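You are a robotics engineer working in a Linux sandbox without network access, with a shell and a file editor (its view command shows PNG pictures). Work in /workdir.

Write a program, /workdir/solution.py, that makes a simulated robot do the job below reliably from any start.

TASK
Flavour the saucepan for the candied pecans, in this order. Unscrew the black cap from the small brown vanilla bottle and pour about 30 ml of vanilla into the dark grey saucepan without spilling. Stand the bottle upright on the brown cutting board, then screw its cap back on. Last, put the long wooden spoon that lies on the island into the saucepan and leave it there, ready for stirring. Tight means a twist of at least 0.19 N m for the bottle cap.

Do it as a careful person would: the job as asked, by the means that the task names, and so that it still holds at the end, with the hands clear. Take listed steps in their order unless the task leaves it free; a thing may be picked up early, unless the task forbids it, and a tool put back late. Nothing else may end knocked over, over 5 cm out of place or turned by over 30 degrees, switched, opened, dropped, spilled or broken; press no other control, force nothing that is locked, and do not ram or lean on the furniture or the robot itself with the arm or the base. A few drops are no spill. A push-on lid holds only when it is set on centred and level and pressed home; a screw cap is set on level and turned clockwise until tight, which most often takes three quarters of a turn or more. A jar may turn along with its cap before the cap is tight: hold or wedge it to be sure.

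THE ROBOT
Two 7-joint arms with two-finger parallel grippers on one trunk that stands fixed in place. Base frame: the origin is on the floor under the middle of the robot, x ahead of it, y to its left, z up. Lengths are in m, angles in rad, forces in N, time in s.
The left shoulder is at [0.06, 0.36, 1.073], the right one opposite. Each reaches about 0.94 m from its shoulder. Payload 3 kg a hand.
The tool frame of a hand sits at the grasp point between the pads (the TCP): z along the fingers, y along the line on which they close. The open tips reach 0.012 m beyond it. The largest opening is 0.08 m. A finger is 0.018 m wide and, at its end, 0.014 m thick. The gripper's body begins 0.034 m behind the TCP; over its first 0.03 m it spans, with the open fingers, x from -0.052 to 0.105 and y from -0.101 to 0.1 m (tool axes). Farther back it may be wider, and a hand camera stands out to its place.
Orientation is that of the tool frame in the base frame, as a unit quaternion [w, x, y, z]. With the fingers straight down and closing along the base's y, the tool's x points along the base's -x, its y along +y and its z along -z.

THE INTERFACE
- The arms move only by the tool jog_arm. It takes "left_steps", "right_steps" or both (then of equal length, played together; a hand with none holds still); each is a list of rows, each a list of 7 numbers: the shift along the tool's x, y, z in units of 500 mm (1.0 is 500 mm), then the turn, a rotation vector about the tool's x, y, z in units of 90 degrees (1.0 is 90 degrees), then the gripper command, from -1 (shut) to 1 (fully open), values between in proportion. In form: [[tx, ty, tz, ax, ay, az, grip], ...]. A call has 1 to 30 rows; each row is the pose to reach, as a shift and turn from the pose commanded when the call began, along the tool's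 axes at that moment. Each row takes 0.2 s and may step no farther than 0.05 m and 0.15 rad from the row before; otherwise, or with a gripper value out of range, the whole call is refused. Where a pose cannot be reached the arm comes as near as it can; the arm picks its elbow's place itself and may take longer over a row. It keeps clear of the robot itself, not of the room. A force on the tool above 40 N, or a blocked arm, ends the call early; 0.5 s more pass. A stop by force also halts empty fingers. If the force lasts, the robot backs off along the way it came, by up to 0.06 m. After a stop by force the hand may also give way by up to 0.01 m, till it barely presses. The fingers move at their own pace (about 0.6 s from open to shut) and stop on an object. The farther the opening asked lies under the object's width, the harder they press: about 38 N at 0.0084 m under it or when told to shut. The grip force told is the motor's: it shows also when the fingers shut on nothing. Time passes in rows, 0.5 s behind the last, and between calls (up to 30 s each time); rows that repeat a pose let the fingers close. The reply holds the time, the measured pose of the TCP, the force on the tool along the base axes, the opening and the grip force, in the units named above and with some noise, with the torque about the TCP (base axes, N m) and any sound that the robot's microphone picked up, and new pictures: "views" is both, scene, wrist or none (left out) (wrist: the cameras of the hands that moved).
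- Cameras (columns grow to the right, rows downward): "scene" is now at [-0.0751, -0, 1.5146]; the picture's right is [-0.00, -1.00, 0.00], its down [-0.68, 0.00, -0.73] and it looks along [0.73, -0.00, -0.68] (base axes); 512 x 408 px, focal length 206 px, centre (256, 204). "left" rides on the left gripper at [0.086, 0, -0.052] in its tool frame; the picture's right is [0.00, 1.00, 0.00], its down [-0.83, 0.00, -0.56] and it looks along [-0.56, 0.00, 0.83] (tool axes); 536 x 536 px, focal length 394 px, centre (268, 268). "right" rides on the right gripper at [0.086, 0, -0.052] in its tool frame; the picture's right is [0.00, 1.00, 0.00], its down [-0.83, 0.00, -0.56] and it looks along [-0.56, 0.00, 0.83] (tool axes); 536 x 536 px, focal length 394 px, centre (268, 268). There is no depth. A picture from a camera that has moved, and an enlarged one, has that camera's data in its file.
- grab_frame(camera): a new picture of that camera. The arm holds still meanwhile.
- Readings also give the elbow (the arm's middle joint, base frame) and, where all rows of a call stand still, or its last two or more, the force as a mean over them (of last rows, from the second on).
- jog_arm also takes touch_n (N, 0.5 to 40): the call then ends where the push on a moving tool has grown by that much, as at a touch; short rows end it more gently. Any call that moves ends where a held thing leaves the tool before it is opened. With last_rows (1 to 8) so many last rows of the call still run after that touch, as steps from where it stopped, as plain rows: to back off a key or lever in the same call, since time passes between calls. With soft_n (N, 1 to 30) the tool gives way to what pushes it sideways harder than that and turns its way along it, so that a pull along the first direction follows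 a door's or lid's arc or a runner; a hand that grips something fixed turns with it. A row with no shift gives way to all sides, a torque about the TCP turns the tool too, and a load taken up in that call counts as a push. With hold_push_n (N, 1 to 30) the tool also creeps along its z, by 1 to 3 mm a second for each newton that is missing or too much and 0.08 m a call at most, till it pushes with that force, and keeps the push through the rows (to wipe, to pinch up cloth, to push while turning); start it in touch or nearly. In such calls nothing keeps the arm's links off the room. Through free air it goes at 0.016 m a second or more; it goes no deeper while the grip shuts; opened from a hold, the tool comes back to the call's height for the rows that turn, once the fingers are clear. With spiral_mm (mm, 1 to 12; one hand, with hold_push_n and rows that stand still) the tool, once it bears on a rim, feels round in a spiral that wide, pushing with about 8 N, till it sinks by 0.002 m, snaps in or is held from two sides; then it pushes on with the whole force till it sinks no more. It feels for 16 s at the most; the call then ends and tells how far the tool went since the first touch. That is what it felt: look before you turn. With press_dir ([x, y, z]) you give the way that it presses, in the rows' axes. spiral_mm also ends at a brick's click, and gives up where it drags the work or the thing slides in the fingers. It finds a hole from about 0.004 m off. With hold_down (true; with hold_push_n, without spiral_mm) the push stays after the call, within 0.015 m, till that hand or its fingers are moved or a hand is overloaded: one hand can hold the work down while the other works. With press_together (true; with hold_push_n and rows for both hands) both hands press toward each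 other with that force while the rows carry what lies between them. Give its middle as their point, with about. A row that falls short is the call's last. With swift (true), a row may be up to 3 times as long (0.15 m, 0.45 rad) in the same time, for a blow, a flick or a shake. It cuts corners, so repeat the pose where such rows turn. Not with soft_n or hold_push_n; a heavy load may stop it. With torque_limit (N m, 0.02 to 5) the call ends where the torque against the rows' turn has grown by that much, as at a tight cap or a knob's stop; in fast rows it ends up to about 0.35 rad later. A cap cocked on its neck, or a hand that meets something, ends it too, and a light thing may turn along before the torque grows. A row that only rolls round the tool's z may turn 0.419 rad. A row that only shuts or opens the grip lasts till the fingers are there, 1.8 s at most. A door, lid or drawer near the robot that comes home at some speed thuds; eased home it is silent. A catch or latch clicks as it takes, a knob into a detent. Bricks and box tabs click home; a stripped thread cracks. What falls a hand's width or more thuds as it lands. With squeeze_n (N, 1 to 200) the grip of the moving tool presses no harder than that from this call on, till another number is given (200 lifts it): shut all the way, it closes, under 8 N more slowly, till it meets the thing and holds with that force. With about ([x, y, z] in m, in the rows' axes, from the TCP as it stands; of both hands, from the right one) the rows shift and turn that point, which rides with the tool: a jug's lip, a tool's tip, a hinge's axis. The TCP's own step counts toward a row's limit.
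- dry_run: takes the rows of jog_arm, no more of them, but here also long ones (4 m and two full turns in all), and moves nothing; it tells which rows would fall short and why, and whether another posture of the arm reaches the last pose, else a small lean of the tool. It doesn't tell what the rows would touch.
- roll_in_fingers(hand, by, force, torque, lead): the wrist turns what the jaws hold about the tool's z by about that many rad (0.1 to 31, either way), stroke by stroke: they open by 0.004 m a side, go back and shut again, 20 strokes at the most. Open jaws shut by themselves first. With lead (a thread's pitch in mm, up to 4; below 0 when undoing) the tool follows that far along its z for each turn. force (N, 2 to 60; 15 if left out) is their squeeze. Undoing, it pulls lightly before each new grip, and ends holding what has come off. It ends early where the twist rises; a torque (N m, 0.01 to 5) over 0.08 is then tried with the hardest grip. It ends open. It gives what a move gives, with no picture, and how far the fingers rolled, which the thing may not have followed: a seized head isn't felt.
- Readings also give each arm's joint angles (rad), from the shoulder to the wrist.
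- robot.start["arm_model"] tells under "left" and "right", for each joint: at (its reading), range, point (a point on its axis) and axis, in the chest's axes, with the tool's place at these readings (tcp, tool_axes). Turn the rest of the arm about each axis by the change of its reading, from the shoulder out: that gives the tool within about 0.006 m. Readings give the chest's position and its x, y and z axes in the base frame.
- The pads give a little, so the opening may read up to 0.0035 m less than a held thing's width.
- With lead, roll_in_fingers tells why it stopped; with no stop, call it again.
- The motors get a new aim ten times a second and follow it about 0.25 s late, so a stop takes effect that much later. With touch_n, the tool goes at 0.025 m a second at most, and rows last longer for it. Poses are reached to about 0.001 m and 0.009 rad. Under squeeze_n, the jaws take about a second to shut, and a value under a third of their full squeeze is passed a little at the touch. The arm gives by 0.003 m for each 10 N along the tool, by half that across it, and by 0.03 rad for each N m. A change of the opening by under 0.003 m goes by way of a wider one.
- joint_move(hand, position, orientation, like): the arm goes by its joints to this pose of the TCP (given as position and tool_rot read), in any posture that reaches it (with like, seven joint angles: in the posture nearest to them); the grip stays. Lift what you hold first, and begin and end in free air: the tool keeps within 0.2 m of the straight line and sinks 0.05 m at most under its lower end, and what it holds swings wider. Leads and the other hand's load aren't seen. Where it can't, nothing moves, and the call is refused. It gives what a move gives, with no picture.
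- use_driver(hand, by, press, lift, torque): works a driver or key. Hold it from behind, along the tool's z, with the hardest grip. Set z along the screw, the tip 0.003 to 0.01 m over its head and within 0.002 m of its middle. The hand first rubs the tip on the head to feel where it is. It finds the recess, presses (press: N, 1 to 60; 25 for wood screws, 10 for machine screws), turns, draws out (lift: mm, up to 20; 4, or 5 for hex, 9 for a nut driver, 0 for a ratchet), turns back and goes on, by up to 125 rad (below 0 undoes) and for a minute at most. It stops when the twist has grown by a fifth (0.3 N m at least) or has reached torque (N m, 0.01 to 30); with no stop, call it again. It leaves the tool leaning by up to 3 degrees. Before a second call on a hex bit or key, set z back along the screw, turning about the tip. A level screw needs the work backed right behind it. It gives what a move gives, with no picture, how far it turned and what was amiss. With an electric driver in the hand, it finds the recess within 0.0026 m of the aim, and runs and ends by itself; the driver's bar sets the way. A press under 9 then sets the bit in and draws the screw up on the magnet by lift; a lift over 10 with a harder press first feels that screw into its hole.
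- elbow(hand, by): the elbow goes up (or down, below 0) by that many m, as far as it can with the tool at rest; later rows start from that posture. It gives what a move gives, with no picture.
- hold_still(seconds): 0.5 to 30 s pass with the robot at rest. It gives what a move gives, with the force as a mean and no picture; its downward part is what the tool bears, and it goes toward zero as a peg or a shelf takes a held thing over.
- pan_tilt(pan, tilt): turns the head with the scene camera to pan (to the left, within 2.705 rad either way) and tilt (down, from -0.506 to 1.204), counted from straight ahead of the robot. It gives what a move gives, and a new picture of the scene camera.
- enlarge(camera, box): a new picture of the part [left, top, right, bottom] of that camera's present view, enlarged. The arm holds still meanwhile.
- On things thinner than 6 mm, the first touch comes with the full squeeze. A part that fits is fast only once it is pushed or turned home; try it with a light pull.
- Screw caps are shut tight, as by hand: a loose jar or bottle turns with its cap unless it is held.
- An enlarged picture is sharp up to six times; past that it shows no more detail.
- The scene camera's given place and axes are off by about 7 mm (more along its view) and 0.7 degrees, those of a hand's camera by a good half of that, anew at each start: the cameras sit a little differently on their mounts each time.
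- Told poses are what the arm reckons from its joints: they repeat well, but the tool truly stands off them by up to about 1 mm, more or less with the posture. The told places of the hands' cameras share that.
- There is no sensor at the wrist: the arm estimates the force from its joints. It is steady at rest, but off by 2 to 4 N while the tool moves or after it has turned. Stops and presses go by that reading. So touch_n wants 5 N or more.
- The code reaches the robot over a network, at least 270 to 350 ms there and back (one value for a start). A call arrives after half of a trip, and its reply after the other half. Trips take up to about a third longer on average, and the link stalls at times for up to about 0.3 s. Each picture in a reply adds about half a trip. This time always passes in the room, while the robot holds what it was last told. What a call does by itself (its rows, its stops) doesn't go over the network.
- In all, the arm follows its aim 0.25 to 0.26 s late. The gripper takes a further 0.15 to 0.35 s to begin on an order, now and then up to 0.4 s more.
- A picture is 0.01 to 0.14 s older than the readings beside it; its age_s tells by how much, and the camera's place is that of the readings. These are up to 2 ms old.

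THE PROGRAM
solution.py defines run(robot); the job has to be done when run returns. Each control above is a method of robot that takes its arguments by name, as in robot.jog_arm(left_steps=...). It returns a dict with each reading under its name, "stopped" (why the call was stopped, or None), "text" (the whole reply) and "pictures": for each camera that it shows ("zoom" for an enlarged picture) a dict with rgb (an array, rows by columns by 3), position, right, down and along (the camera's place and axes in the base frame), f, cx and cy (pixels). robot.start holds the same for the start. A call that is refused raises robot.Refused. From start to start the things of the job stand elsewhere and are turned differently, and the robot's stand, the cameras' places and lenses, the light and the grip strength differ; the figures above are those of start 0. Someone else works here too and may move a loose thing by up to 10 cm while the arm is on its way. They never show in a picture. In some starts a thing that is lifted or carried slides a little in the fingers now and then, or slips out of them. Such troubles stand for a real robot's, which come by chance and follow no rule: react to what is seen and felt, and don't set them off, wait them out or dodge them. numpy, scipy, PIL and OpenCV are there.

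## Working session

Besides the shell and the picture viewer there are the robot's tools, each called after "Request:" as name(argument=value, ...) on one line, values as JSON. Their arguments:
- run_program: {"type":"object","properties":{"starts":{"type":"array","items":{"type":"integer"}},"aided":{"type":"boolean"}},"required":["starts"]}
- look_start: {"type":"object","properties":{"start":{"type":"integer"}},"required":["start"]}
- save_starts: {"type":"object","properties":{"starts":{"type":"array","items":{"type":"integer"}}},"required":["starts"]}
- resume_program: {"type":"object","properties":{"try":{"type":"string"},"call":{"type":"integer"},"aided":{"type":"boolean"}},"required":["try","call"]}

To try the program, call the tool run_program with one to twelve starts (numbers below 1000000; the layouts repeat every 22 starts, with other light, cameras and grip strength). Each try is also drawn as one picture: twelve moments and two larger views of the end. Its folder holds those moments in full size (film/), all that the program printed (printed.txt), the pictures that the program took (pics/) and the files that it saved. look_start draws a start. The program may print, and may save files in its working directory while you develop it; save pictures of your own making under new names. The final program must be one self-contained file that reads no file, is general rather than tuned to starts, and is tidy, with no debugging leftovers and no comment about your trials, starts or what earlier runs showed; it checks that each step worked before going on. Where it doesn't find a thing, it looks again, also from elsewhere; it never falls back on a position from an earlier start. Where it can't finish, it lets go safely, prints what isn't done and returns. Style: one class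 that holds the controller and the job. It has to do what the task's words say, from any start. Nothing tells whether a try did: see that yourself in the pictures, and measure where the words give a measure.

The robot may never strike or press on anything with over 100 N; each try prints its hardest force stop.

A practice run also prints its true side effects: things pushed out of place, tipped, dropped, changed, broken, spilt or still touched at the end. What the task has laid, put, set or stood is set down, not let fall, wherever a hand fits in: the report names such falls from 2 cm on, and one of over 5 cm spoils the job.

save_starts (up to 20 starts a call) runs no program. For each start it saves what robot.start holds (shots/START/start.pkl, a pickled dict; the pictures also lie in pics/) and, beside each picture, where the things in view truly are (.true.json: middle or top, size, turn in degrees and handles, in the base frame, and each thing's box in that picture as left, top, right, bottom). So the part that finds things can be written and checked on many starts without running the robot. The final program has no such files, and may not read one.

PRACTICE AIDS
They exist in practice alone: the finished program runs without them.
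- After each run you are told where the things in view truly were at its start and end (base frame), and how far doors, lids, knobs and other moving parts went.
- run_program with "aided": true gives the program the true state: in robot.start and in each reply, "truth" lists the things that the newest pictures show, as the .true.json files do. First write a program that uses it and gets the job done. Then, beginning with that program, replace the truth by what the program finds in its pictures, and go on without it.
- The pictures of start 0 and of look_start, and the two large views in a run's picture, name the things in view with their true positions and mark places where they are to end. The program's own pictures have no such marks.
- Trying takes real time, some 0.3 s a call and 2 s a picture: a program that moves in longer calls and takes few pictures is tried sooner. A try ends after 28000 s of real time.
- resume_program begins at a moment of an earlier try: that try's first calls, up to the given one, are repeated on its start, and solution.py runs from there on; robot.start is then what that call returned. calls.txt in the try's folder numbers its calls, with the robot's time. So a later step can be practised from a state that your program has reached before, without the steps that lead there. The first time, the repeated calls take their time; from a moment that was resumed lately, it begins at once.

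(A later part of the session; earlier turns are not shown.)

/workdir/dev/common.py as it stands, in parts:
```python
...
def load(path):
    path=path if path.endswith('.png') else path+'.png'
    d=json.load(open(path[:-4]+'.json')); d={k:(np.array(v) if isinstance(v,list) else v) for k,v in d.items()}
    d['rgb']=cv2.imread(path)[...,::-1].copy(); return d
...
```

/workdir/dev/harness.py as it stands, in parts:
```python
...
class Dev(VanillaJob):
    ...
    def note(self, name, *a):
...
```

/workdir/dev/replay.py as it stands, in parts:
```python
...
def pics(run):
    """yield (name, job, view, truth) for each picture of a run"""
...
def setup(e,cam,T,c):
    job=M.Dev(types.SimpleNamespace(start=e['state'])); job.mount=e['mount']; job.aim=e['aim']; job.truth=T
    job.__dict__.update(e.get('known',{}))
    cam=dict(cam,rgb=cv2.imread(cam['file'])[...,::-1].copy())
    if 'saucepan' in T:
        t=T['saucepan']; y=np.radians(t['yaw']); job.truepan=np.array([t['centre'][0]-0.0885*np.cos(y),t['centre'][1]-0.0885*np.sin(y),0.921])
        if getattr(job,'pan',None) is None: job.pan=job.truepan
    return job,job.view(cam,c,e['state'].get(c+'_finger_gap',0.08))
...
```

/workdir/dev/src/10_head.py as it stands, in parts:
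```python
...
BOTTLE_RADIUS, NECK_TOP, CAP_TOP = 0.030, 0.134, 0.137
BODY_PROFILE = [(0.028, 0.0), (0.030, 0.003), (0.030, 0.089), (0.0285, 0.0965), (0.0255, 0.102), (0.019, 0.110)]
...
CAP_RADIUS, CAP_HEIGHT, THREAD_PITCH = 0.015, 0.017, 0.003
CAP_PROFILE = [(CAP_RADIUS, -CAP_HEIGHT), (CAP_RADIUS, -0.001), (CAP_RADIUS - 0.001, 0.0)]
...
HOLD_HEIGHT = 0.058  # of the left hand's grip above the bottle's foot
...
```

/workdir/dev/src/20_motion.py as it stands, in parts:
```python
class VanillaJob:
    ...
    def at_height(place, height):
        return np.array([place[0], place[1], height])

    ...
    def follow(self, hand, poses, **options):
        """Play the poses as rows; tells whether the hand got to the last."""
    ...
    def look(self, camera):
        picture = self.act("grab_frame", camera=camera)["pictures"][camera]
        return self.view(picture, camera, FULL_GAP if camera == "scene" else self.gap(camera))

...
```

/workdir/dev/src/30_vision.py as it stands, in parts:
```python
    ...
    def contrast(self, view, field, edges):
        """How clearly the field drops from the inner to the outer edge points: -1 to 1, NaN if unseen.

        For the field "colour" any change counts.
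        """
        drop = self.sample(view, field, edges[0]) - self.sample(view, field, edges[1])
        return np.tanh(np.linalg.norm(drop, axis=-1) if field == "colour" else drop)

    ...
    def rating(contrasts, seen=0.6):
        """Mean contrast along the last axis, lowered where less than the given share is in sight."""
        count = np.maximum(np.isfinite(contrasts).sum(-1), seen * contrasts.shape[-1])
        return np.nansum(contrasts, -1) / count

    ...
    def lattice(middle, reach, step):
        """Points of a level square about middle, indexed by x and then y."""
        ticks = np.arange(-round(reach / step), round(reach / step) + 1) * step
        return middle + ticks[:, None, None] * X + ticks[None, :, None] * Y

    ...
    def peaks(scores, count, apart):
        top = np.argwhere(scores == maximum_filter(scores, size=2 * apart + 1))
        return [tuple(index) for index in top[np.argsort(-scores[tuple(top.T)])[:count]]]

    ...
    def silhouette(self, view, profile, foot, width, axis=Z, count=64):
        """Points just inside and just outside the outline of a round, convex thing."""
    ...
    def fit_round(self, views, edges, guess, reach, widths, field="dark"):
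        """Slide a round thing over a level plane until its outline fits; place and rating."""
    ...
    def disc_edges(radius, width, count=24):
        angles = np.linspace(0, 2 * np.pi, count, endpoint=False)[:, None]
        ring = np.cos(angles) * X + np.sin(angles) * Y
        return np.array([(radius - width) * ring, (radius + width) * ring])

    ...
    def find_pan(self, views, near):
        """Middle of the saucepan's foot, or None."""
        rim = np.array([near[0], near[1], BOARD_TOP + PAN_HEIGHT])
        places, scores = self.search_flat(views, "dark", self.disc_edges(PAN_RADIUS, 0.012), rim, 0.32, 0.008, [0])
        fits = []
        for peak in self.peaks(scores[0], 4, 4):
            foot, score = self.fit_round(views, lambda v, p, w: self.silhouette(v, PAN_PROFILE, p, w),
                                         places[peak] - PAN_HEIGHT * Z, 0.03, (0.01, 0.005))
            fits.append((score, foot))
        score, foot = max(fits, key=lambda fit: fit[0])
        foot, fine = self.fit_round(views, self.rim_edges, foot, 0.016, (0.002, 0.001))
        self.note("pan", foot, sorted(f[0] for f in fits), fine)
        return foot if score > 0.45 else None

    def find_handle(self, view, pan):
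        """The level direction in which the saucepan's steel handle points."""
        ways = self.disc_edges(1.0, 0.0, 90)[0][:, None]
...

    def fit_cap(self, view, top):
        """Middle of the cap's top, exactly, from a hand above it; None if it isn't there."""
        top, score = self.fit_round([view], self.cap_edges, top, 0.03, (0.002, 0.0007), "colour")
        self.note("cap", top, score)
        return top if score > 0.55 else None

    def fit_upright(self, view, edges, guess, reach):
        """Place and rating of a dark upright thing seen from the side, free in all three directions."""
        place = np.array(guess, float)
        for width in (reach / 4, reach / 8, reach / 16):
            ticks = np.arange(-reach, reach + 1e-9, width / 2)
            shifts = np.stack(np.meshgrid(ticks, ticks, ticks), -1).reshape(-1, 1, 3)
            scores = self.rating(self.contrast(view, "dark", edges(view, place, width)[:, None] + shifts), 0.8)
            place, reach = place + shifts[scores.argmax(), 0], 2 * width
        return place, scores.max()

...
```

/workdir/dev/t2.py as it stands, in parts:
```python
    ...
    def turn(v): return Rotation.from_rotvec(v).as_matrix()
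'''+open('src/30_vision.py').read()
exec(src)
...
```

```bash
cd /workdir/dev; cat > sum <<'E'
#!/usr/bin/env python3
import sys,re,glob,os
for d in sorted(glob.glob(f'/workdir/runs/{int(sys.argv[1]):03d}_*'),key=lambda d:int(d.split('start')[-1])):
    ev=[];step='';n=0
    for l in open(d+'/dev.txt'):
        m=re.match(r'\[(\d+)\]',l)
        if m: n=int(m.group(1))
        if 'STEP' in l: step=l.split()[2][:7]
        if m:
            if 'left the tool' in l: ev.append(f'{step}[{n}]SLIP')
            elif 'stopped' in l and not any(k in l for k in('as much as was asked','twist at the wrist rose')): ev.append(f'{step}[{n}]'+l[l.index('stopped'):][:90].strip())
            if 'heard' in l: ev.append(f'{step}[{n}]'+l[l.index('heard'):].split()[1])
        elif '# short' in l and 'None' in l: ev.append(f'{step}[{n}]'+l.strip()[2:-4])
        elif any('# '+k in l for k in sys.argv[2:]): ev.append(f'[{n}]'+l.strip()[2:])
    print(d.split('/')[-1],n,' '.join(ev),open(d+'/printed.txt').read().strip()[-200:])
E
chmod +x sum; ./sum 16 offset heading rest; ./ev 016_start8 9 15; ./ev 016_start18 9 24 | grep -v '#'; for s in 1 3 5 9 13 16 20 0; do echo $s; sed -n '/STEP add/,$p' ../runs/016_start$s/dev.txt | grep '# spoon' | tail -3 | sed 's/.*spoon \[[^]]*\]//' | tr '\n' '|'; done
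```

```text
016_start0 104 survey[1]short left [-0.043   0.0242  0.0058]  [82]offset -0.065 0.0143 [92]heading -90.0 [97]rest [-0.      0.0003 -0.0043] add_spo[101]short left [-0.0018  0.0013 -0.0479]  add_spo[102]short left [-0.0037  0.0111 -0.1443]  
016_start1 115 [93]offset -0.015 0.0236 [103]heading -80.0 [108]rest [ 0.0002  0.0001 -0.0038] 
016_start3 106 [84]offset -0.015 0.0166 [94]heading -90.0 [99]rest [ 0.0004  0.0003 -0.0039] 
016_start5 103 [81]offset -0.025 0.0138 [91]heading 10.0 [96]rest [-0.0006  0.0001 -0.0038] add_spo[100]short left [-0.0007 -0.0001 -0.0374]  
016_start8 26 fetch_b[12]SLIP fetch_b[15]short right [-0.0012 -0.003  -0.0216]  fetch_b[22]short right [-0.0982  0.0982 -0.0846]  Not done: the bottle is nowhere to be seen
016_start9 103 [81]offset -0.015 0.0343 [91]heading 10.0 [96]rest [ 0.0004 -0.0003 -0.0043] 
016_start13 119 [83]offset -0.045 0.0125 add_spo[89]SLIP [97]offset -0.04 0.0121 [107]heading 10.0 [112]rest [-0.0009  0.0004 -0.0039] add_spo[116]short left [-0.0015  0.0005 -0.0098]  
016_start16 103 [81]offset -0.045 0.0131 [91]heading 10.0 [96]rest [-0.0004 -0.     -0.0039] 
016_start18 35 fetch_b[12]SLIP fetch_b[22]short right [-0.1741  0.0894  0.0578]  fetch_b[25]short right [ 0.0253  0.0402 -0.0765]  fetch_b[31]short right [-0.1136  0.112  -0.0978]  Not done: the bottle is nowhere to be seen
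016_start20 108 survey[1]short left [-0.0189  0.012   0.0052]  [86]offset -0.015 0.049 [96]heading -90.0 [101]rest [-0.     -0.0002 -0.0039] add_spo[105]short left [-0.0005  0.0001 -0.0321]  add_spo[106]short left [-0.0026 -0.0311 -0.1286]  
[9] t=18.0 jog_arm {right_steps: 6} p=[0.6989,-0.1495,1.046] gap=0.06 F=[0.4,-0.4,-0.6] Tz=0.13
[10] t=19.9 jog_arm {right_steps: 1} p=[0.6989,-0.1496,1.046] gap=0.0298 F=[0.3,-0.8,-0.1] Tz=0.05
[11] t=21.6 jog_arm {right_steps: 4} p=[0.6992,-0.1491,1.0664] gap=0.0298 F=[0.0,-0.7,-4.1] Tz=0.02
[12] t=24.3 jog_arm {right_steps: 10} p=[0.7191,0.008,1.0665] gap=0.0 F=[0.5,1.4,-1.3] Tz=0.12 stopped in row 10 (right hand): the held thing left the tool; 
[13] t=24.3 grab_frame {camera: right}
      true: bottle [0.715,0.003,0.951] y177 t90 | pan [0.798,0.139,0.988] y-80 t0 | spoon [0.593,0.223,0.921] y88 t0 | cap [0.718,0.065,0.951] y177 t90
[14] t=26.4 jog_arm {right_steps: 1} p=[0.7192,0.006,1.0675] gap=0.0596 F=[-0.1,-0.5,-0.6] Tz=0.0
[15] t=28.1 jog_arm {right_steps: 5} p=[0.7179,0.005,1.1434] gap=0.0596 F=[0.6,-0.6,-0.1] Tz=0.05 right hand out of reach,approached as far as the arm can: row 4 (row 4: the arm is stretched; short by 0.012 m and 0.0 rad)
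[9] t=16.2 jog_arm {right_steps: 6} p=[0.5843,-0.2456,1.0459] gap=0.06 F=[-1.6,2.1,-1.8] Tz=0.14
[10] t=18.2 jog_arm {right_steps: 1} p=[0.5842,-0.2458,1.046] gap=0.0295 F=[-1.1,1.5,-2.3] Tz=0.13
[11] t=19.9 jog_arm {right_steps: 4} p=[0.5849,-0.2457,1.067] gap=0.0295 F=[-0.9,2.9,-5.6] Tz=0.13
[12] t=22.7 jog_arm {right_steps: 10} p=[0.6579,-0.0871,1.0673] gap=0.0 F=[-0.6,3.2,-0.6] Tz=0.1 stopped in row 10 (right hand): the held thing left the tool; 
[13] t=22.7 grab_frame {camera: right}
      true: bottle [0.651,-0.092,0.951] y3 t90 | pan [0.748,0.039,0.988] y-80 t0 | spoon [0.545,-0.029,0.921] y-100 t0 | cap [0.648,-0.03,0.951] y3 t90
[14] t=24.8 jog_arm {right_steps: 1} p=[0.6575,-0.088,1.0678] gap=0.0597 F=[-0.1,2.1,0.0] Tz=0.06
[15] t=26.6 jog_arm {right_steps: 5} p=[0.657,-0.0878,1.1657] gap=0.0597 F=[0.0,0.4,-0.6] Tz=-0.01
[16] t=29.1 jog_arm {right_steps: 8} p=[0.5118,-0.1661,1.2958] gap=0.0597 F=[0.5,1.0,-0.6] Tz=0.13
[17] t=29.1 grab_frame {camera: right}
      true: bottle [0.651,-0.092,0.951] y3 t90 | pan [0.748,0.039,0.988] y-80 t0 | spoon [0.545,-0.029,0.921] y-100 t0 | cap [0.648,-0.03,0.951] y3 t90
[18] t=32.1 jog_arm {right_steps: 8} p=[0.4332,-0.2945,1.3291] gap=0.0597 F=[0.3,2.0,-2.1] Tz=0.02
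[19] t=32.1 grab_frame {camera: right}
      true: bottle [0.651,-0.092,0.951] y3 t90 | pan [0.748,0.039,0.988] y-80 t0 | spoon [0.545,-0.029,0.921] y-100 t0 | cap [0.648,-0.03,0.951] y3 t90
[20] t=36.0 jog_arm {right_steps: 12} p=[0.4342,-0.0386,1.3286] gap=0.0597 F=[-1.1,-0.6,0.1] Tz=0.08
[21] t=36.0 grab_frame {camera: right}
      true: bottle [0.651,-0.092,0.951] y3 t90 | pan [0.748,0.039,0.988] y-80 t0 | spoon [0.545,-0.029,0.921] y-100 t0 | cap [0.648,-0.03,0.951] y3 t90
[22] t=40.2 jog_arm {right_steps: 18} p=[0.781,-0.2253,1.2098] gap=0.0597 F=[-0.1,-0.2,-0.6] Tz=0.05 right hand out of reach,approached as far as the arm can: row 12 (row 12: the arm is stretched; short by 0.011 m and 0.017 rad)
[23] t=40.2 grab_frame {camera: right}
      true: bottle [0.651,-0.092,0.951] y3 t90 | pan [0.748,0.039,0.988] y-80 t0 | spoon [0.545,-0.029,0.921] y-100 t0 | cap [0.648,-0.03,0.951] y3 t90
[24] t=41.8 jog_arm {right_steps: 1} p=[0.7809,-0.2254,1.2097] gap=0.0597 F=[0.2,0.1,-0.7] Tz=0.06
1
 0.933 0.933 ERR [-0.9  8.6  0. ]| [-0.02] [0.] 0.4706 ERR [-0.2 -2.8 -2.6]| 0.952 ERR [0.8 2.3 2.7]|3
 0.9535 0.9535 ERR [2.6 7.9 0. ]| [-0.017] [0.02] 0.4909 ERR [ 0.6  0.  -1.1]| 0.9726 ERR [-0.1  3.3  3.7]|5
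 0.9244 0.9244 ERR [ 0.2 -7.7  0. ]| [-0.02] [0.04] 0.6824 ERR [-3.5 -0.2  2.2]| 0.9088 ERR [-0.4  1.7  3.7]|9
 0.9557 0.9557 ERR [ 1.1 -6.5  0. ]| [-0.032] [0.] 0.7044 ERR [12.7  2.  -6.5]| 0.8834 ERR [-8.9 -0.6  6.7]|13
 0.9386 0.9386 ERR [ 2.5 -8.8  0. ]| [-0.059] [0.04] 0.6988 ERR [11.3  1.  -9.6]| 0.8759 ERR [-3.5 -0.5  3.7]|16
 0.9582 0.9593 ERR [ 0.9 20.5  0. ]| [-0.047] [0.04] 0.7306 ERR [ 0.8  0.7 -2.1]| 0.8916 ERR [-1.3 -1.9  3.7]|20
 0.9468 0.9468 ERR [1.2 5.5 0. ]| [-0.017] [0.02] 0.4972 ERR [ 0.4  0.  -1.8]| 0.8982 ERR [-0.3 10.4  5.7]|0
 0.9585 0.9585 ERR [1.2 2.4 0. ]| [-0.065] [0.] 0.6144 ERR [ 0.3 -1.6 -0.6]| 0.92 ERR [0.2 2.7 4.7]|
```

```bash
cd /workdir/dev; sed -n 9,14p ../runs/016_start8/calls.txt | cut -c1-150; cat > x1.py <<'E'
class T(Dev):
    def run(self):
        self.opening["right"] = 0
        self.look("right")
        p = self.aim["right"][0]
        for k in range(10):
            self.follow("right", [(p + (k + 1) * np.array([0.001, 0.008, 0]), self.aim["right"][1])], views="wrist")
JOB = T
E
./build x1.py
```

```text
9 18.0 s jog_arm
10 19.9 s jog_arm
11 21.6 s jog_arm
12 24.3 s jog_arm
13 24.6 s grab_frame
14 26.4 s jog_arm
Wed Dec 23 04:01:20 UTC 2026
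```

Request:
resume_program(try="016_start8", call=11, aided=true)

```text
start 8: the program ran to its end; ended at 34 s after 11 calls; force stops 0; side effects: none; picture: runs/017_start8/film.png
truly, at the start (base frame, m): vanilla bottle middle [0.698, -0.15, 0.982], turned 142.0 degrees; saucepan middle [0.798, 0.139, 0.988], turned -80.0 degrees; cutting board top [0.822, 0.156, 0.921], turned 90.0 degrees; wooden spoon middle [0.593, 0.223, 0.921], turned 88.0 degrees; bottle cap middle [0.698, -0.15, 1.044], turned 142.0 degrees; bag of pecans middle [0.66, -0.365, 0.97]
truly, at the end (base frame, m): vanilla bottle middle [0.704, -0.098, 0.982], turned 142.0 degrees; saucepan middle [0.798, 0.139, 0.988], turned -80.0 degrees; cutting board top [0.822, 0.156, 0.921], turned 90.0 degrees; wooden spoon middle [0.593, 0.223, 0.921], turned 88.0 degrees; bottle cap middle [0.704, -0.098, 1.044], turned 142.0 degrees; cutting board middle [0.822, 0.156, 0.918], turned 89.0 degrees; sugar spoon middle [0.906, -0.185, 0.962], turned -88.0 degrees; small green bowl middle [0.906, -0.213, 0.949], turned 90.0 degrees; patterned bowl middle [0.946, 0.089, 0.946], turned 100.0 degrees; bag of pecans middle [0.66, -0.365, 0.97]; island top drawer middle [0.754, -0.07, 0.752], slid to 0.0 (shut 0.0, open 0.39); teaspoon middle [0.945, 0.135, 0.956], turned -77.0 degrees; glass measuring cup middle [0.986, -0.342, 0.961], turned 58.0 degrees
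truly, parts that move: island top drawer slides from 0 (shut) to 390 (open) mm: 0 at the start, 0 to 0 on the way, 0 at the end
```

```bash
cd /workdir/dev; ./ev '017*' 0 20 | sed 's/| pan.*| cap/| cap/'
```

```text
[1] t=21.6 grab_frame {camera: right}
      true: bottle [0.698,-0.149,1.003] y142 t0 | cap [0.698,-0.149,1.065] y142 t0
[2] t=23.1 jog_arm {right_steps: 1,views: wrist} p=[0.6997,-0.1413,1.0665] gap=0.0298 F=[1.3,-0.8,-3.5] Tz=-0.16
      true: bottle [0.699,-0.141,1.003] y142 t0 | cap [0.699,-0.141,1.065] y142 t0
[3] t=24.3 jog_arm {right_steps: 1,views: wrist} p=[0.7012,-0.1331,1.0671] gap=0.0298 F=[0.2,-0.1,-4.2] Tz=0.09
      true: bottle [0.7,-0.133,1.003] y142 t0 | cap [0.7,-0.133,1.065] y142 t0
[4] t=25.5 jog_arm {right_steps: 1,views: wrist} p=[0.7017,-0.1254,1.0664] gap=0.0298 F=[-0.1,-1.0,-3.6] Tz=-0.02
      true: bottle [0.701,-0.126,1.003] y142 t0 | cap [0.701,-0.125,1.064] y142 t0
[5] t=26.8 jog_arm {right_steps: 1,views: wrist} p=[0.703,-0.1175,1.0663] gap=0.0298 F=[-0.2,-0.3,-4.1] Tz=-0.02
      true: bottle [0.702,-0.118,1.002] y142 t0 | cap [0.702,-0.117,1.064] y142 t0
[6] t=28.0 jog_arm {right_steps: 1,views: wrist} p=[0.7044,-0.1097,1.0661] gap=0.0298 F=[0.4,-1.0,-3.8] Tz=0.05
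      true: bottle [0.703,-0.11,1.002] y142 t0 | cap [0.703,-0.109,1.064] y142 t0
[7] t=29.3 jog_arm {right_steps: 1,views: wrist} p=[0.7049,-0.1009,1.0673] gap=0.002 F=[-0.1,0.0,-0.4] Tz=0.0
      true: bottle [0.704,-0.098,0.982] y142 t0 | cap [0.704,-0.098,1.044] y142 t0
[8] t=30.5 jog_arm {right_steps: 1,views: wrist} p=[0.7049,-0.1009,1.0673] gap=0.0 F=[-0.3,-0.4,-0.8] Tz=-0.01 stopped in row 1 (right hand): the held thing left the tool; 
      true: bottle [0.704,-0.098,0.982] y142 t0 | cap [0.704,-0.098,1.044] y142 t0
[9] t=31.7 jog_arm {right_steps: 1,views: wrist} p=[0.7066,-0.0857,1.0663] gap=0.0 F=[-0.5,0.4,-0.3] Tz=-0.09
      true: bottle [0.704,-0.098,0.982] y142 t0 | cap [0.704,-0.098,1.044] y142 t0
[10] t=32.9 jog_arm {right_steps: 1,views: wrist} p=[0.7077,-0.0775,1.0665] gap=0.0 F=[-0.6,-1.1,-0.1] Tz=-0.18
      true: bottle [0.704,-0.098,0.982] y142 t0 | cap [0.704,-0.098,1.044] y142 t0
[11] t=34.1 jog_arm {right_steps: 1,views: wrist} p=[0.7088,-0.0698,1.066] gap=0.0 F=[-0.2,-0.6,-1.7] Tz=-0.05
      true: bottle [0.704,-0.098,0.982] y142 t0 | cap [0.704,-0.098,1.044] y142 t0
```

```bash
cd /workdir/dev; cat > slide.py <<'E'
import sys,glob,pickle,numpy as np
from scipy.spatial.transform import Rotation as R
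for d in sorted(glob.glob(f'/workdir/runs/{int(sys.argv[1]):03d}_*'),key=lambda d:int(d.split('start')[-1])):
    out={}
    for e in pickle.load(open(d+'/log.pkl','rb')):
        s=e['state']; T={t['name']:t for t in (e['truth'] or [])[::-1]}
        for hand,name,w,steps in (('right','bottle cap',.03,('unscrew','pour','stand','shut')),('left','vanilla bottle',.059,('pour','stand')),('left','wooden spoon',.011,('add_spoon',))):
            if e['step'].startswith(steps) and name in T and abs(s[hand+'_finger_gap']-w)<.004:
                M=R.from_quat(np.roll(s[hand+'_tool_rot'],-1)).as_matrix()
                p=M.T@(np.array(T[name]['centre'])-s[hand+'_position'])*1000
                up=M[2,0] if name.startswith('van') else -M[2,2]
                v=np.append(p,T[name]['tilt']-np.degrees(np.arccos(np.clip(up,-1,1))))
                o=out.setdefault(name[-6:],[])
                if not o or np.abs(v-o[-1][1]).max()>2.2: o.append((e['n'],v))
    print(d.split('/')[-1],' ; '.join(k+' '+' '.join(f'{n}:{v.round().astype(int).tolist()}'.replace(' ','') for n,v in o) for k,o in out.items()))
E
python3 slide.py 15; python3 slide.py 16
```

```text
015_start2 le cap 72:[1,1,1,1] ; bottle 80:[9,0,-2,0] ;  spoon 146:[-102,-1,8,2]
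015_start21 le cap 31:[0,0,2,0] ; bottle 39:[9,0,-2,0] ;  spoon 91:[13,0,7,1]
016_start0 le cap 31:[-1,1,1,0] ; bottle 39:[9,0,0,0] ;  spoon 89:[-64,0,7,3] 94:[-63,0,7,0]
016_start1 le cap 43:[-1,0,1,0] ; bottle 51:[9,0,2,0] ;  spoon 100:[-17,0,7,2]
016_start3 le cap 31:[-2,0,1,0] ; bottle 39:[9,0,1,0] ;  spoon 91:[-16,0,7,2]
016_start5 le cap 31:[1,0,1,0] ; bottle 39:[9,0,-1,0] ;  spoon 88:[-23,0,6,1]
016_start8 
016_start9 le cap 31:[0,0,1,0] ; bottle 39:[9,0,0,0] ;  spoon 88:[-17,0,7,2]
016_start13 le cap 31:[1,0,1,1] ; bottle 39:[8,-1,0,0] ;  spoon 104:[-45,0,7,1]
016_start16 le cap 31:[0,0,2,0] ; bottle 39:[9,0,-1,0] ;  spoon 88:[-45,-1,7,2]
016_start18 
016_start20 le cap 31:[1,0,1,0] ; bottle 39:[9,0,-3,0] ;  spoon 93:[-16,0,7,2]
```

```bash
cd /workdir/dev; ./ev 016_start1 5 24 | sed 's/| pan.*//; s/F=.*Tz=[-0-9.]*//' | cut -c1-130; ./mos 3 0.9 016_start1 007 010 01[1-9] 02[0-3]
```

```text
[5] t=11.9 jog_arm {right_steps: 8} p=[0.7513,-0.2929,1.1512] gap=0.0601 
[6] t=11.9 grab_frame {camera: right}
      true: bottle [0.733,-0.29,0.982] y4 t0 
   # bottle [ 0.7127 -0.3016  0.915 ] [0.2034 0.2437 0.3293 0.3416 0.3552 0.4096] ERR [-20.3 -11.6   0. ]
[7] t=13.5 jog_arm {right_steps: 1} p=[0.7511,-0.293,1.1515] gap=0.0601 
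[8] t=15.1 jog_arm {right_steps: 4} p=[0.7511,-0.2932,1.1651] gap=0.0601 
[9] t=17.3 jog_arm {right_steps: 7} p=[0.6338,-0.293,1.2948] gap=0.0601 
[10] t=17.3 grab_frame {camera: right}
      true: bottle [0.733,-0.29,0.982] y4 t0 
   # bottle [ 0.7287 -0.2916  0.915 ] [0.2589 0.2762 0.3451 0.356  0.6853] ERR [-4.3 -1.6  0. ]
[11] t=20.1 jog_arm {right_steps: 7} p=[0.7467,-0.2917,1.1521] gap=0.0601 
[12] t=20.1 grab_frame {camera: right}
      true: bottle [0.733,-0.29,0.982] y4 t0 
   # bottle [ 0.7127 -0.3026  0.915 ] [0.2095 0.2276 0.247  0.3333 0.3655 0.4349] ERR [-20.3 -12.6   0. ]
[13] t=21.7 jog_arm {right_steps: 1} p=[0.7466,-0.2917,1.152] gap=0.0601 
[14] t=23.3 jog_arm {right_steps: 4} p=[0.7461,-0.2917,1.1647] gap=0.0601 
[15] t=25.6 jog_arm {right_steps: 7} p=[0.6283,-0.2917,1.2957] gap=0.0601 
[16] t=25.6 grab_frame {camera: right}
      true: bottle [0.733,-0.29,0.982] y4 t0 
   # bottle [ 0.7287 -0.2906  0.915 ] [0.2438 0.2921 0.3238 0.3255 0.3605 0.6987] ERR [-4.3 -0.6  0. ]
[17] t=28.4 jog_arm {right_steps: 7} p=[0.7462,-0.2909,1.1526] gap=0.0601 
[18] t=28.4 grab_frame {camera: right}
      true: bottle [0.733,-0.29,0.982] y4 t0 
   # bottle [ 0.7317 -0.2946  0.915 ] [0.2656 0.2721 0.3672 0.5307] ERR [-1.3 -4.6  0. ]
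   # cap [ 0.7323 -0.2913  1.052 ] 0.7923 ERR [-0.7 -1.3 -0.5]
[19] t=30.7 jog_arm {right_steps: 4} p=[0.7319,-0.2921,1.0875] gap=0.0601 
[20] t=30.7 grab_frame {camera: right}
      true: bottle [0.733,-0.29,0.982] y4 t0 
   # bottle [ 0.7293 -0.2933  0.915 ] [0.2024 0.2387 0.2951 0.3544 0.4729 0.709 ] ERR [-3.7 -3.3  0. ]
   # cap [ 0.7323 -0.2906  1.052 ] 0.7711 ERR [-0.7 -0.6 -0.5]
[21] t=33.4 jog_arm {right_steps: 6} p=[0.7321,-0.2911,1.0457] gap=0.0601 
[22] t=35.4 jog_arm {right_steps: 1} p=[0.7319,-0.2908,1.0456] gap=0.0295 
[23] t=37.0 jog_arm {right_steps: 4} p=[0.7322,-0.2915,1.0673] gap=0.0295 
[24] t=41.1 jog_arm {right_steps: 16} p=[0.6721,0.0277,1.0668] gap=0.0295 
```

View /tmp/a.png

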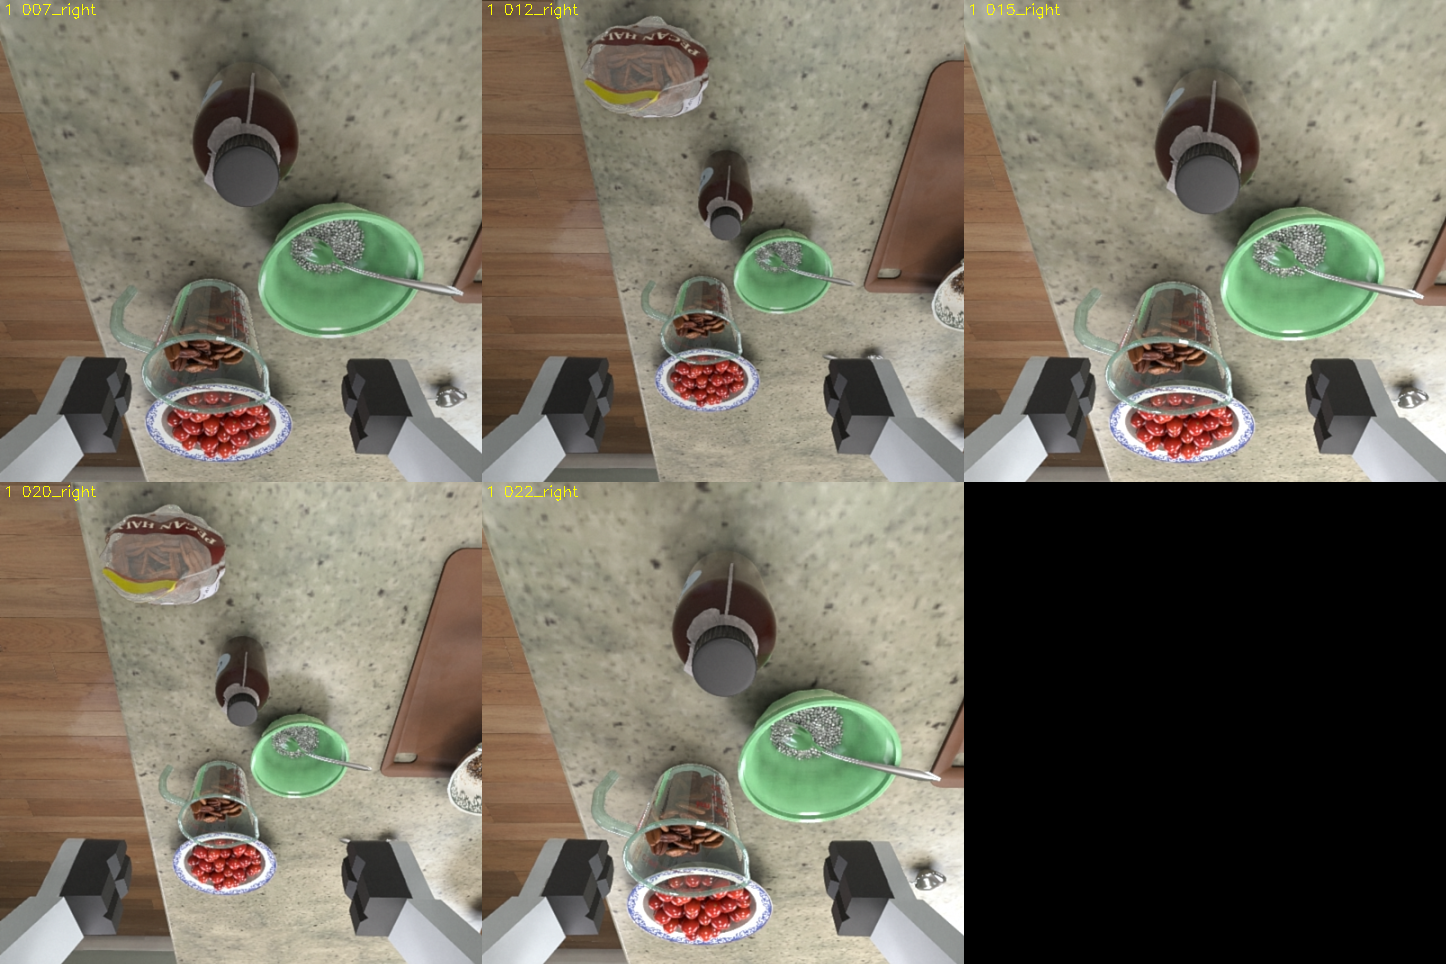

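```bash
cd /workdir/dev; python3 - <<'E'
p='src/30_vision.py'; s=open(p).read()
i=s.index("    def fit_cap("); j=s.index("    def fit_upright(")
s=s[:i]+'''    def find_cap(self, view, near, reach):
        """Middle of the cap's top, a plain disc, exactly, from a hand close above it; or None."""
        places = self.lattice(near, reach, 0.002)[:, :, None]
        inner, outer = self.disc_edges(CAP_RADIUS - 0.0005, 0.0025, 16)
        scores = self.rating(self.contrast(view, "colour", (places + inner, places + outer))
                             - self.contrast(view, "colour", (places + inner, places - 0.3 * inner)), 0.9)
        best = np.unravel_index(scores.argmax(), scores.shape)
        top, score = self.fit_round([view], self.cap_edges, places[best][0], 0.004, (0.0015, 0.0007), "colour")
        self.note("cap", top, [scores[peak] for peak in self.peaks(scores, 2, 8)], score)
        return top if scores.max() > 0.35 and score > 0.55 else None

'''+s[j:]
open(p,'w').write(s)
E
cat > q.py <<'E'
from replay import *
import time,os
for d in sorted(glob.glob('/workdir/runs/01[4-6]*')):
    r=os.path.basename(d)
    for n,e,cam,T,c in pics(r):
        if c=='right' and e['step'].startswith('fetch') and e['state']['right_finger_gap']>0.05 and e['state']['right_position'][2]<1.2:
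            j,v=setup(e,cam,T,c); t=time.time(); print(r[9:],n[:3],round(e['state']['right_position'][2],2),end=''); j.find_cap(v,j.at_height(np.array(T['bottle cap']['centre'])+[0.031,0.043,0],1.052),0.15)
print(time.time()-t)
E
python3 q.py | sed 's/# cap \[[^]]*\]//'
```

```text
2 007 1.15    [0.6278 0.282 ] 0.866 ERR [ 1.9 -0.9 -0.5]
2 010 1.08    [0.4326 0.3317] 0.8236 ERR [ 1.  -1.2 -0.5]
2 012 1.05    [0.5153 0.4013] 0.855 ERR [ 0.5 -1.  -0.5]
2 007 1.15    [0.6208 0.3062] 0.8706 ERR [ 1.5 -0.7 -0.5]
2 010 1.09    [0.4397 0.2879] 0.7758 ERR [ 1.  -0.7 -0.5]
2 022 1.15    [0.5979 0.2809] 0.8617 ERR [ 0.7 -1.3 -0.5]
2 025 1.09    [0.4676 0.2851] 0.7762 ERR [ 0.7 -0.8 -0.5]
2 039 1.15    [0.588  0.2808] 0.8877 ERR [ 1.5 -1.  -0.5]
2 041 1.09    [0.5954 0.3448] 0.8458 ERR [ 0.7 -1.4 -0.5]
2 043 1.09    [0.5074 0.3099] 0.8643 ERR [ 1.  -1.  -0.5]
2 056 1.15    [0.6372 0.2689] 0.8862 ERR [ 2.  -1.  -0.5]
2 058 1.09    [0.6087 0.3315] 0.8474 ERR [ 1.3 -0.6 -0.5]
2 060 1.09    [0.4986 0.2603] 0.869 ERR [ 1.5 -0.7 -0.5]
21 007 1.15    [0.596  0.2498] 0.8175 ERR [ 2.   0.6 -0.5]
21 010 1.09    [0.5032 0.4336] 0.4072 ERR [50.5 -0.9 -0.5]
0 007 1.15    [0.6711 0.3124] 0.878 ERR [-0.2 -1.  -0.5]
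0 010 1.09    [0.6082 0.2935] 0.8847 ERR [ 0.6 -1.  -0.5]
1 007 1.15    [0.5082 0.2773] 0.7718 ERR [-0.8 -1.2 -0.5]
1 015 1.15    [0.539  0.2875] 0.7931 ERR [-0.5 -1.2 -0.5]
1 022 1.15    [0.5411 0.2953] 0.7868 ERR [-0.5 -1.2 -0.5]
1 025 1.09    [0.4488 0.4042] 0.7694 ERR [-0.9 -0.6 -0.5]
13 007 1.15    [0.4944 0.4234] 0.671 ERR [ 0.6 -0.6 -0.5]
13 010 1.09    [0.449  0.3372] 0.689 ERR [ 1.  -0.6 -0.5]
16 007 1.15    [0.439  0.4163] 0.6378 ERR [ 0.6 -1.  -0.5]
16 010 1.09    [0.4502 0.3718] 0.7152 ERR [ 0.6 -0.9 -0.5]
18 007 1.15    [0.5656 0.34  ] 0.8457 ERR [ 1.8  1.3 -0.5]
18 010 1.09    [0.5381 0.2969] 0.9218 ERR [ 1.5  1.  -0.5]
20 007 1.15    [0.578 0.266] 0.8691 ERR [ 1.4  0.6 -0.5]
20 010 1.09    [0.3942 0.3183] 0.8134 ERR [ 1.3  1.  -0.5]
3 007 1.15    [0.6152 0.381 ] 0.8713 ERR [-0.2 -0.3 -0.5]
3 010 1.09    [0.6277 0.4016] 0.9128 ERR [-0.6 -0.5 -0.5]
5 007 1.15    [0.4503 0.329 ] 0.6501 ERR [ 1.8 -0.2 -0.5]
5 010 1.09    [0.4912 0.3444] 0.7849 ERR [ 1.9  0.3 -0.5]
8 007 1.15    [0.639  0.2945] 0.8585 ERR [ 1.1  0.6 -0.5]
8 010 1.09    [0.4726 0.2928] 0.8052 ERR [ 1.2  0.7 -0.5]
9 007 1.15    [0.5698 0.3321] 0.7165 ERR [ 0.2 -0.1 -0.5]
9 010 1.09    [0.575  0.2512] 0.8826 ERR [-0.5  0.2 -0.5]
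0.15066242218017578
```

```bash
cd /workdir/dev; python3 - <<'E'
p='src/30_vision.py'; s=open(p).read()
i=s.index("        best = np.unravel_index(scores.argmax(), scores.shape)\n        top, score = self.fit_round([view], self.cap_edges"); j=s.index("    def fit_upright(")
s=s[:i]+'''        fits = []
        for peak in self.peaks(scores, 6, 5):
            top, edge = self.fit_round([view], self.cap_edges, places[peak][0], 0.004, (0.0015, 0.0007), "colour")
            rings = top + self.disc_edges(CAP_RADIUS - 0.006, 0.0035)
            mottle = self.rating(self.contrast(view, "colour", (rings[1], np.roll(rings[0], 6, 0))))
            body = self.silhouette(view, BODY_PROFILE, top - CAP_TOP * Z, 0.004)
            fits.append((edge - mottle + self.rating(self.contrast(view, "dark", body)) / 2, top))
        score, top = max(fits, key=lambda fit: fit[0])
        self.note("cap", top, score, max([f[0] for f in fits if np.linalg.norm(f[1] - top) > 0.004]))
        return top if score > 0.55 else None

'''+s[j:]
open(p,'w').write(s)
E
python3 q.py | sed 's/# cap \[[^]]*\]//' | awk '{printf "%s:%s %s/%s %s%s%s%s | ", $1,$2,$4,$5,$7,$8,$9,$10}'
```

```text
2:007 0.8876/0.0585 [1.9-0.9-0.5] | 2:010 0.8599/0.0655 [1.-1.2-0.5] | 2:012 0.7084/0.2976 [0.5-1.-0.5] | 2:007 0.8884/0.0611 [1.5-0.7-0.5] | 2:010 0.8112/0.0714 [1.-0.7-0.5] | 2:022 0.8649/-0.012 [0.7-1.3-0.5] | 2:025 0.8353/0.1082 [0.7-0.8-0.5] | 2:039 0.8364/0.1914 [1.5-1.-0.5] | 2:041 1.0102/0.1388 [0.7-1.4-0.5] | 2:043 0.8935/0.1332 [1.-1.-0.5] | 2:056 0.8325/0.1836 [2.-1.-0.5] | 2:058 1.036/0.1193 [1.3-0.6-0.5] | 2:060 0.8786/0.1209 [1.5-0.7-0.5] | 21:007 0.8339/0.0172 [2.0.6-0.5] | 21:010 0.718/0.0026 [1.70.6-0.5] | 0:007 0.8726/0.1394 [-0.2-1.-0.5] | 0:010 0.9485/0.1302 [0.6-1.-0.5] | 1:007 0.718/0.0184 [-0.8-1.2-0.5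] | 1:015 0.7345/-0.0031 [-0.5-1.2-0.5] | 1:022 0.737/0.0933 [-0.5-1.2-0.5] | 1:025 0.7177/0.1138 [-0.9-0.6-0.5] | 13:007 0.7136/0.0685 [0.6-0.6-0.5] | 13:010 0.8536/0.0873 [1.-0.6-0.5] | 16:007 0.5903/0.0379 [0.6-1.-0.5] | 16:010 0.7123/0.1202 [0.6-0.9-0.5] | 18:007 0.8208/0.019 [1.81.3-0.5] | 18:010 0.9292/0.0049 [1.51.-0.5] | 20:007 0.8645/-0.0479 [1.40.6-0.5] | 20:010 0.7825/0.1139 [1.31.-0.5] | 3:007 0.8226/0.1322 [-0.2-0.3-0.5] | 3:010 0.9234/0.1712 [-0.6-0.5-0.5] | 5:007 0.6869/0.0546 [1.8-0.2-0.5] | 5:010 0.801/0.1059 [1.90.3-0.5] | 8:007 0.8923/0.1554 [1.10.6-0.5] | 8:010 0.8237/0.1045 [1.20.7-0.5] | 9:007 0.7139/0.0992 [0.2-0.1-0.5] | 9:010 0.8583/0.1612 [-0.50.2-0.5] | 0.19388341903686523: /  | 
```

```bash
cd /workdir/dev; sed -i 's/return top if score > 0.55 else None/return top if score > 0.42 else None/' src/30_vision.py; cat > q.py <<'E'
from replay import *
import time,os,re
for d in sorted(glob.glob('/workdir/runs/01[5-6]*')):
    r=os.path.basename(d); L=[x for x in pics(r) if x[1]['step']=='shut' and x[4]=='left']
    if not L: continue
    N=[x for x in pics(r) if x[1]['step']=='stand' and x[4]=='left'][-1]
    j,v=setup(*N[1:]); neck,s0=j.fit_upright(v,j.neck_edges,v['tool'][0]+(NECK_TOP-HOLD_HEIGHT)*Z,0.008)
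    y0=L[0][3]['bottle cap']['yaw']-L[0][3]['vanilla bottle']['yaw']; y1=L[1][3]['bottle cap']['yaw']-L[1][3]['vanilla bottle']['yaw']
    j,v=setup(*L[1][1:]); top,s=j.fit_upright(v,lambda v,p,w:j.silhouette(v,CAP_PROFILE,p,w),v['tool'][0]+(CAP_TOP-HOLD_HEIGHT)*Z,0.008)
    def ce(v,p,w):
        e=j.silhouette(v,CAP_PROFILE,p,w,count=96); return e[:,e.mean(0)[:,2]>p[2]-0.016]
    top2,s2=j.fit_upright(v,ce,v['tool'][0]+(CAP_TOP-HOLD_HEIGHT)*Z,0.008)
    f=d+'/dev.txt' if os.path.exists(d+'/dev.txt') else d+'/printed.txt'
    print(r,(y0-y1)%360,re.findall(r'Tz=(\S+) q=.*?rolled: (\S+)',open(f).read()),((top-neck)*1000).round(1),round(s,2),((top2-neck)*1000).round(1),round(s2,2))
E
python3 q.py; grep -n roll ../runs/016_start3/calls.txt
```

```text
015_start2 270.0 [('0.24', '1.902'), ('0.15', '1.902'), ('-0.13', '0.716')] [0.3 0.4 2.8] 0.54 [-0.4 -0.1 -2.2] 0.57
015_start21 20.0 [('-0.6', '1.902'), ('-0.67', '1.902'), ('-0.68', '1.902'), ('-0.17', '0.716')] [-0.7  0.3  3.5] 0.83 [-1.2  0.3 -0.2] 0.74
016_start0 270.0 [('-0.65', '1.902'), ('-0.65', '1.902'), ('-0.25', '0.716')] [-0.4 -0.2  4.2] 0.71 [-0.7 -0.2  3.9] 0.7
016_start1 270.0 [('0.29', '1.902'), ('0.41', '1.902'), ('-0.11', '0.716')] [-0.7 10.7  3.6] 0.61 [-2.5  9.9 -1.7] 0.61
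016_start13 270.0 [('0.0', '1.902'), ('0.06', '1.902'), ('0.07', '1.902'), ('-0.01', '0.541')] [-1.6 -0.2  4.4] 0.73 [-2.9  0.   4.2] 0.75
016_start16 270.0 [('0.14', '1.902'), ('0.1', '1.902'), ('-0.13', '0.716')] [1.9 0.7 1.1] 0.74 [-1.3 -0.   1.3] 0.9
016_start20 132.0 [('-0.13', '1.902'), ('-0.18', '1.902'), ('-0.14', '1.902'), ('-0.17', '1.902'), ('0.05', '0.733')] [-1.7 -0.1  4.6] 0.67 [-2.5  0.1  4.6] 0.71
016_start3 20.0 [('-0.34', '1.902'), ('-0.35', '1.902'), ('-0.28', '1.902'), ('-0.1', '0.716')] [-2.  10.7  3.8] 0.69 [-2.  10.7 -2.5] 0.51
016_start5 270.0 [('-0.16', '1.902'), ('-0.06', '1.902'), ('-0.14', '0.716')] [-2.   0.1  5. ] 0.79 [-1.8  0.3  4.7] 0.75
016_start9 270.0 [('-0.24', '1.902'), ('-0.21', '1.902'), ('-0.12', '0.716')] [ 5.4 11.6  1. ] 0.7 [ 2.6 10.1  1.2] 0.87
63:63 121.1 s roll_in_fingers
65:65 132.9 s roll_in_fingers
67:67 144.6 s roll_in_fingers
69:69 163.4 s roll_in_fingers
```

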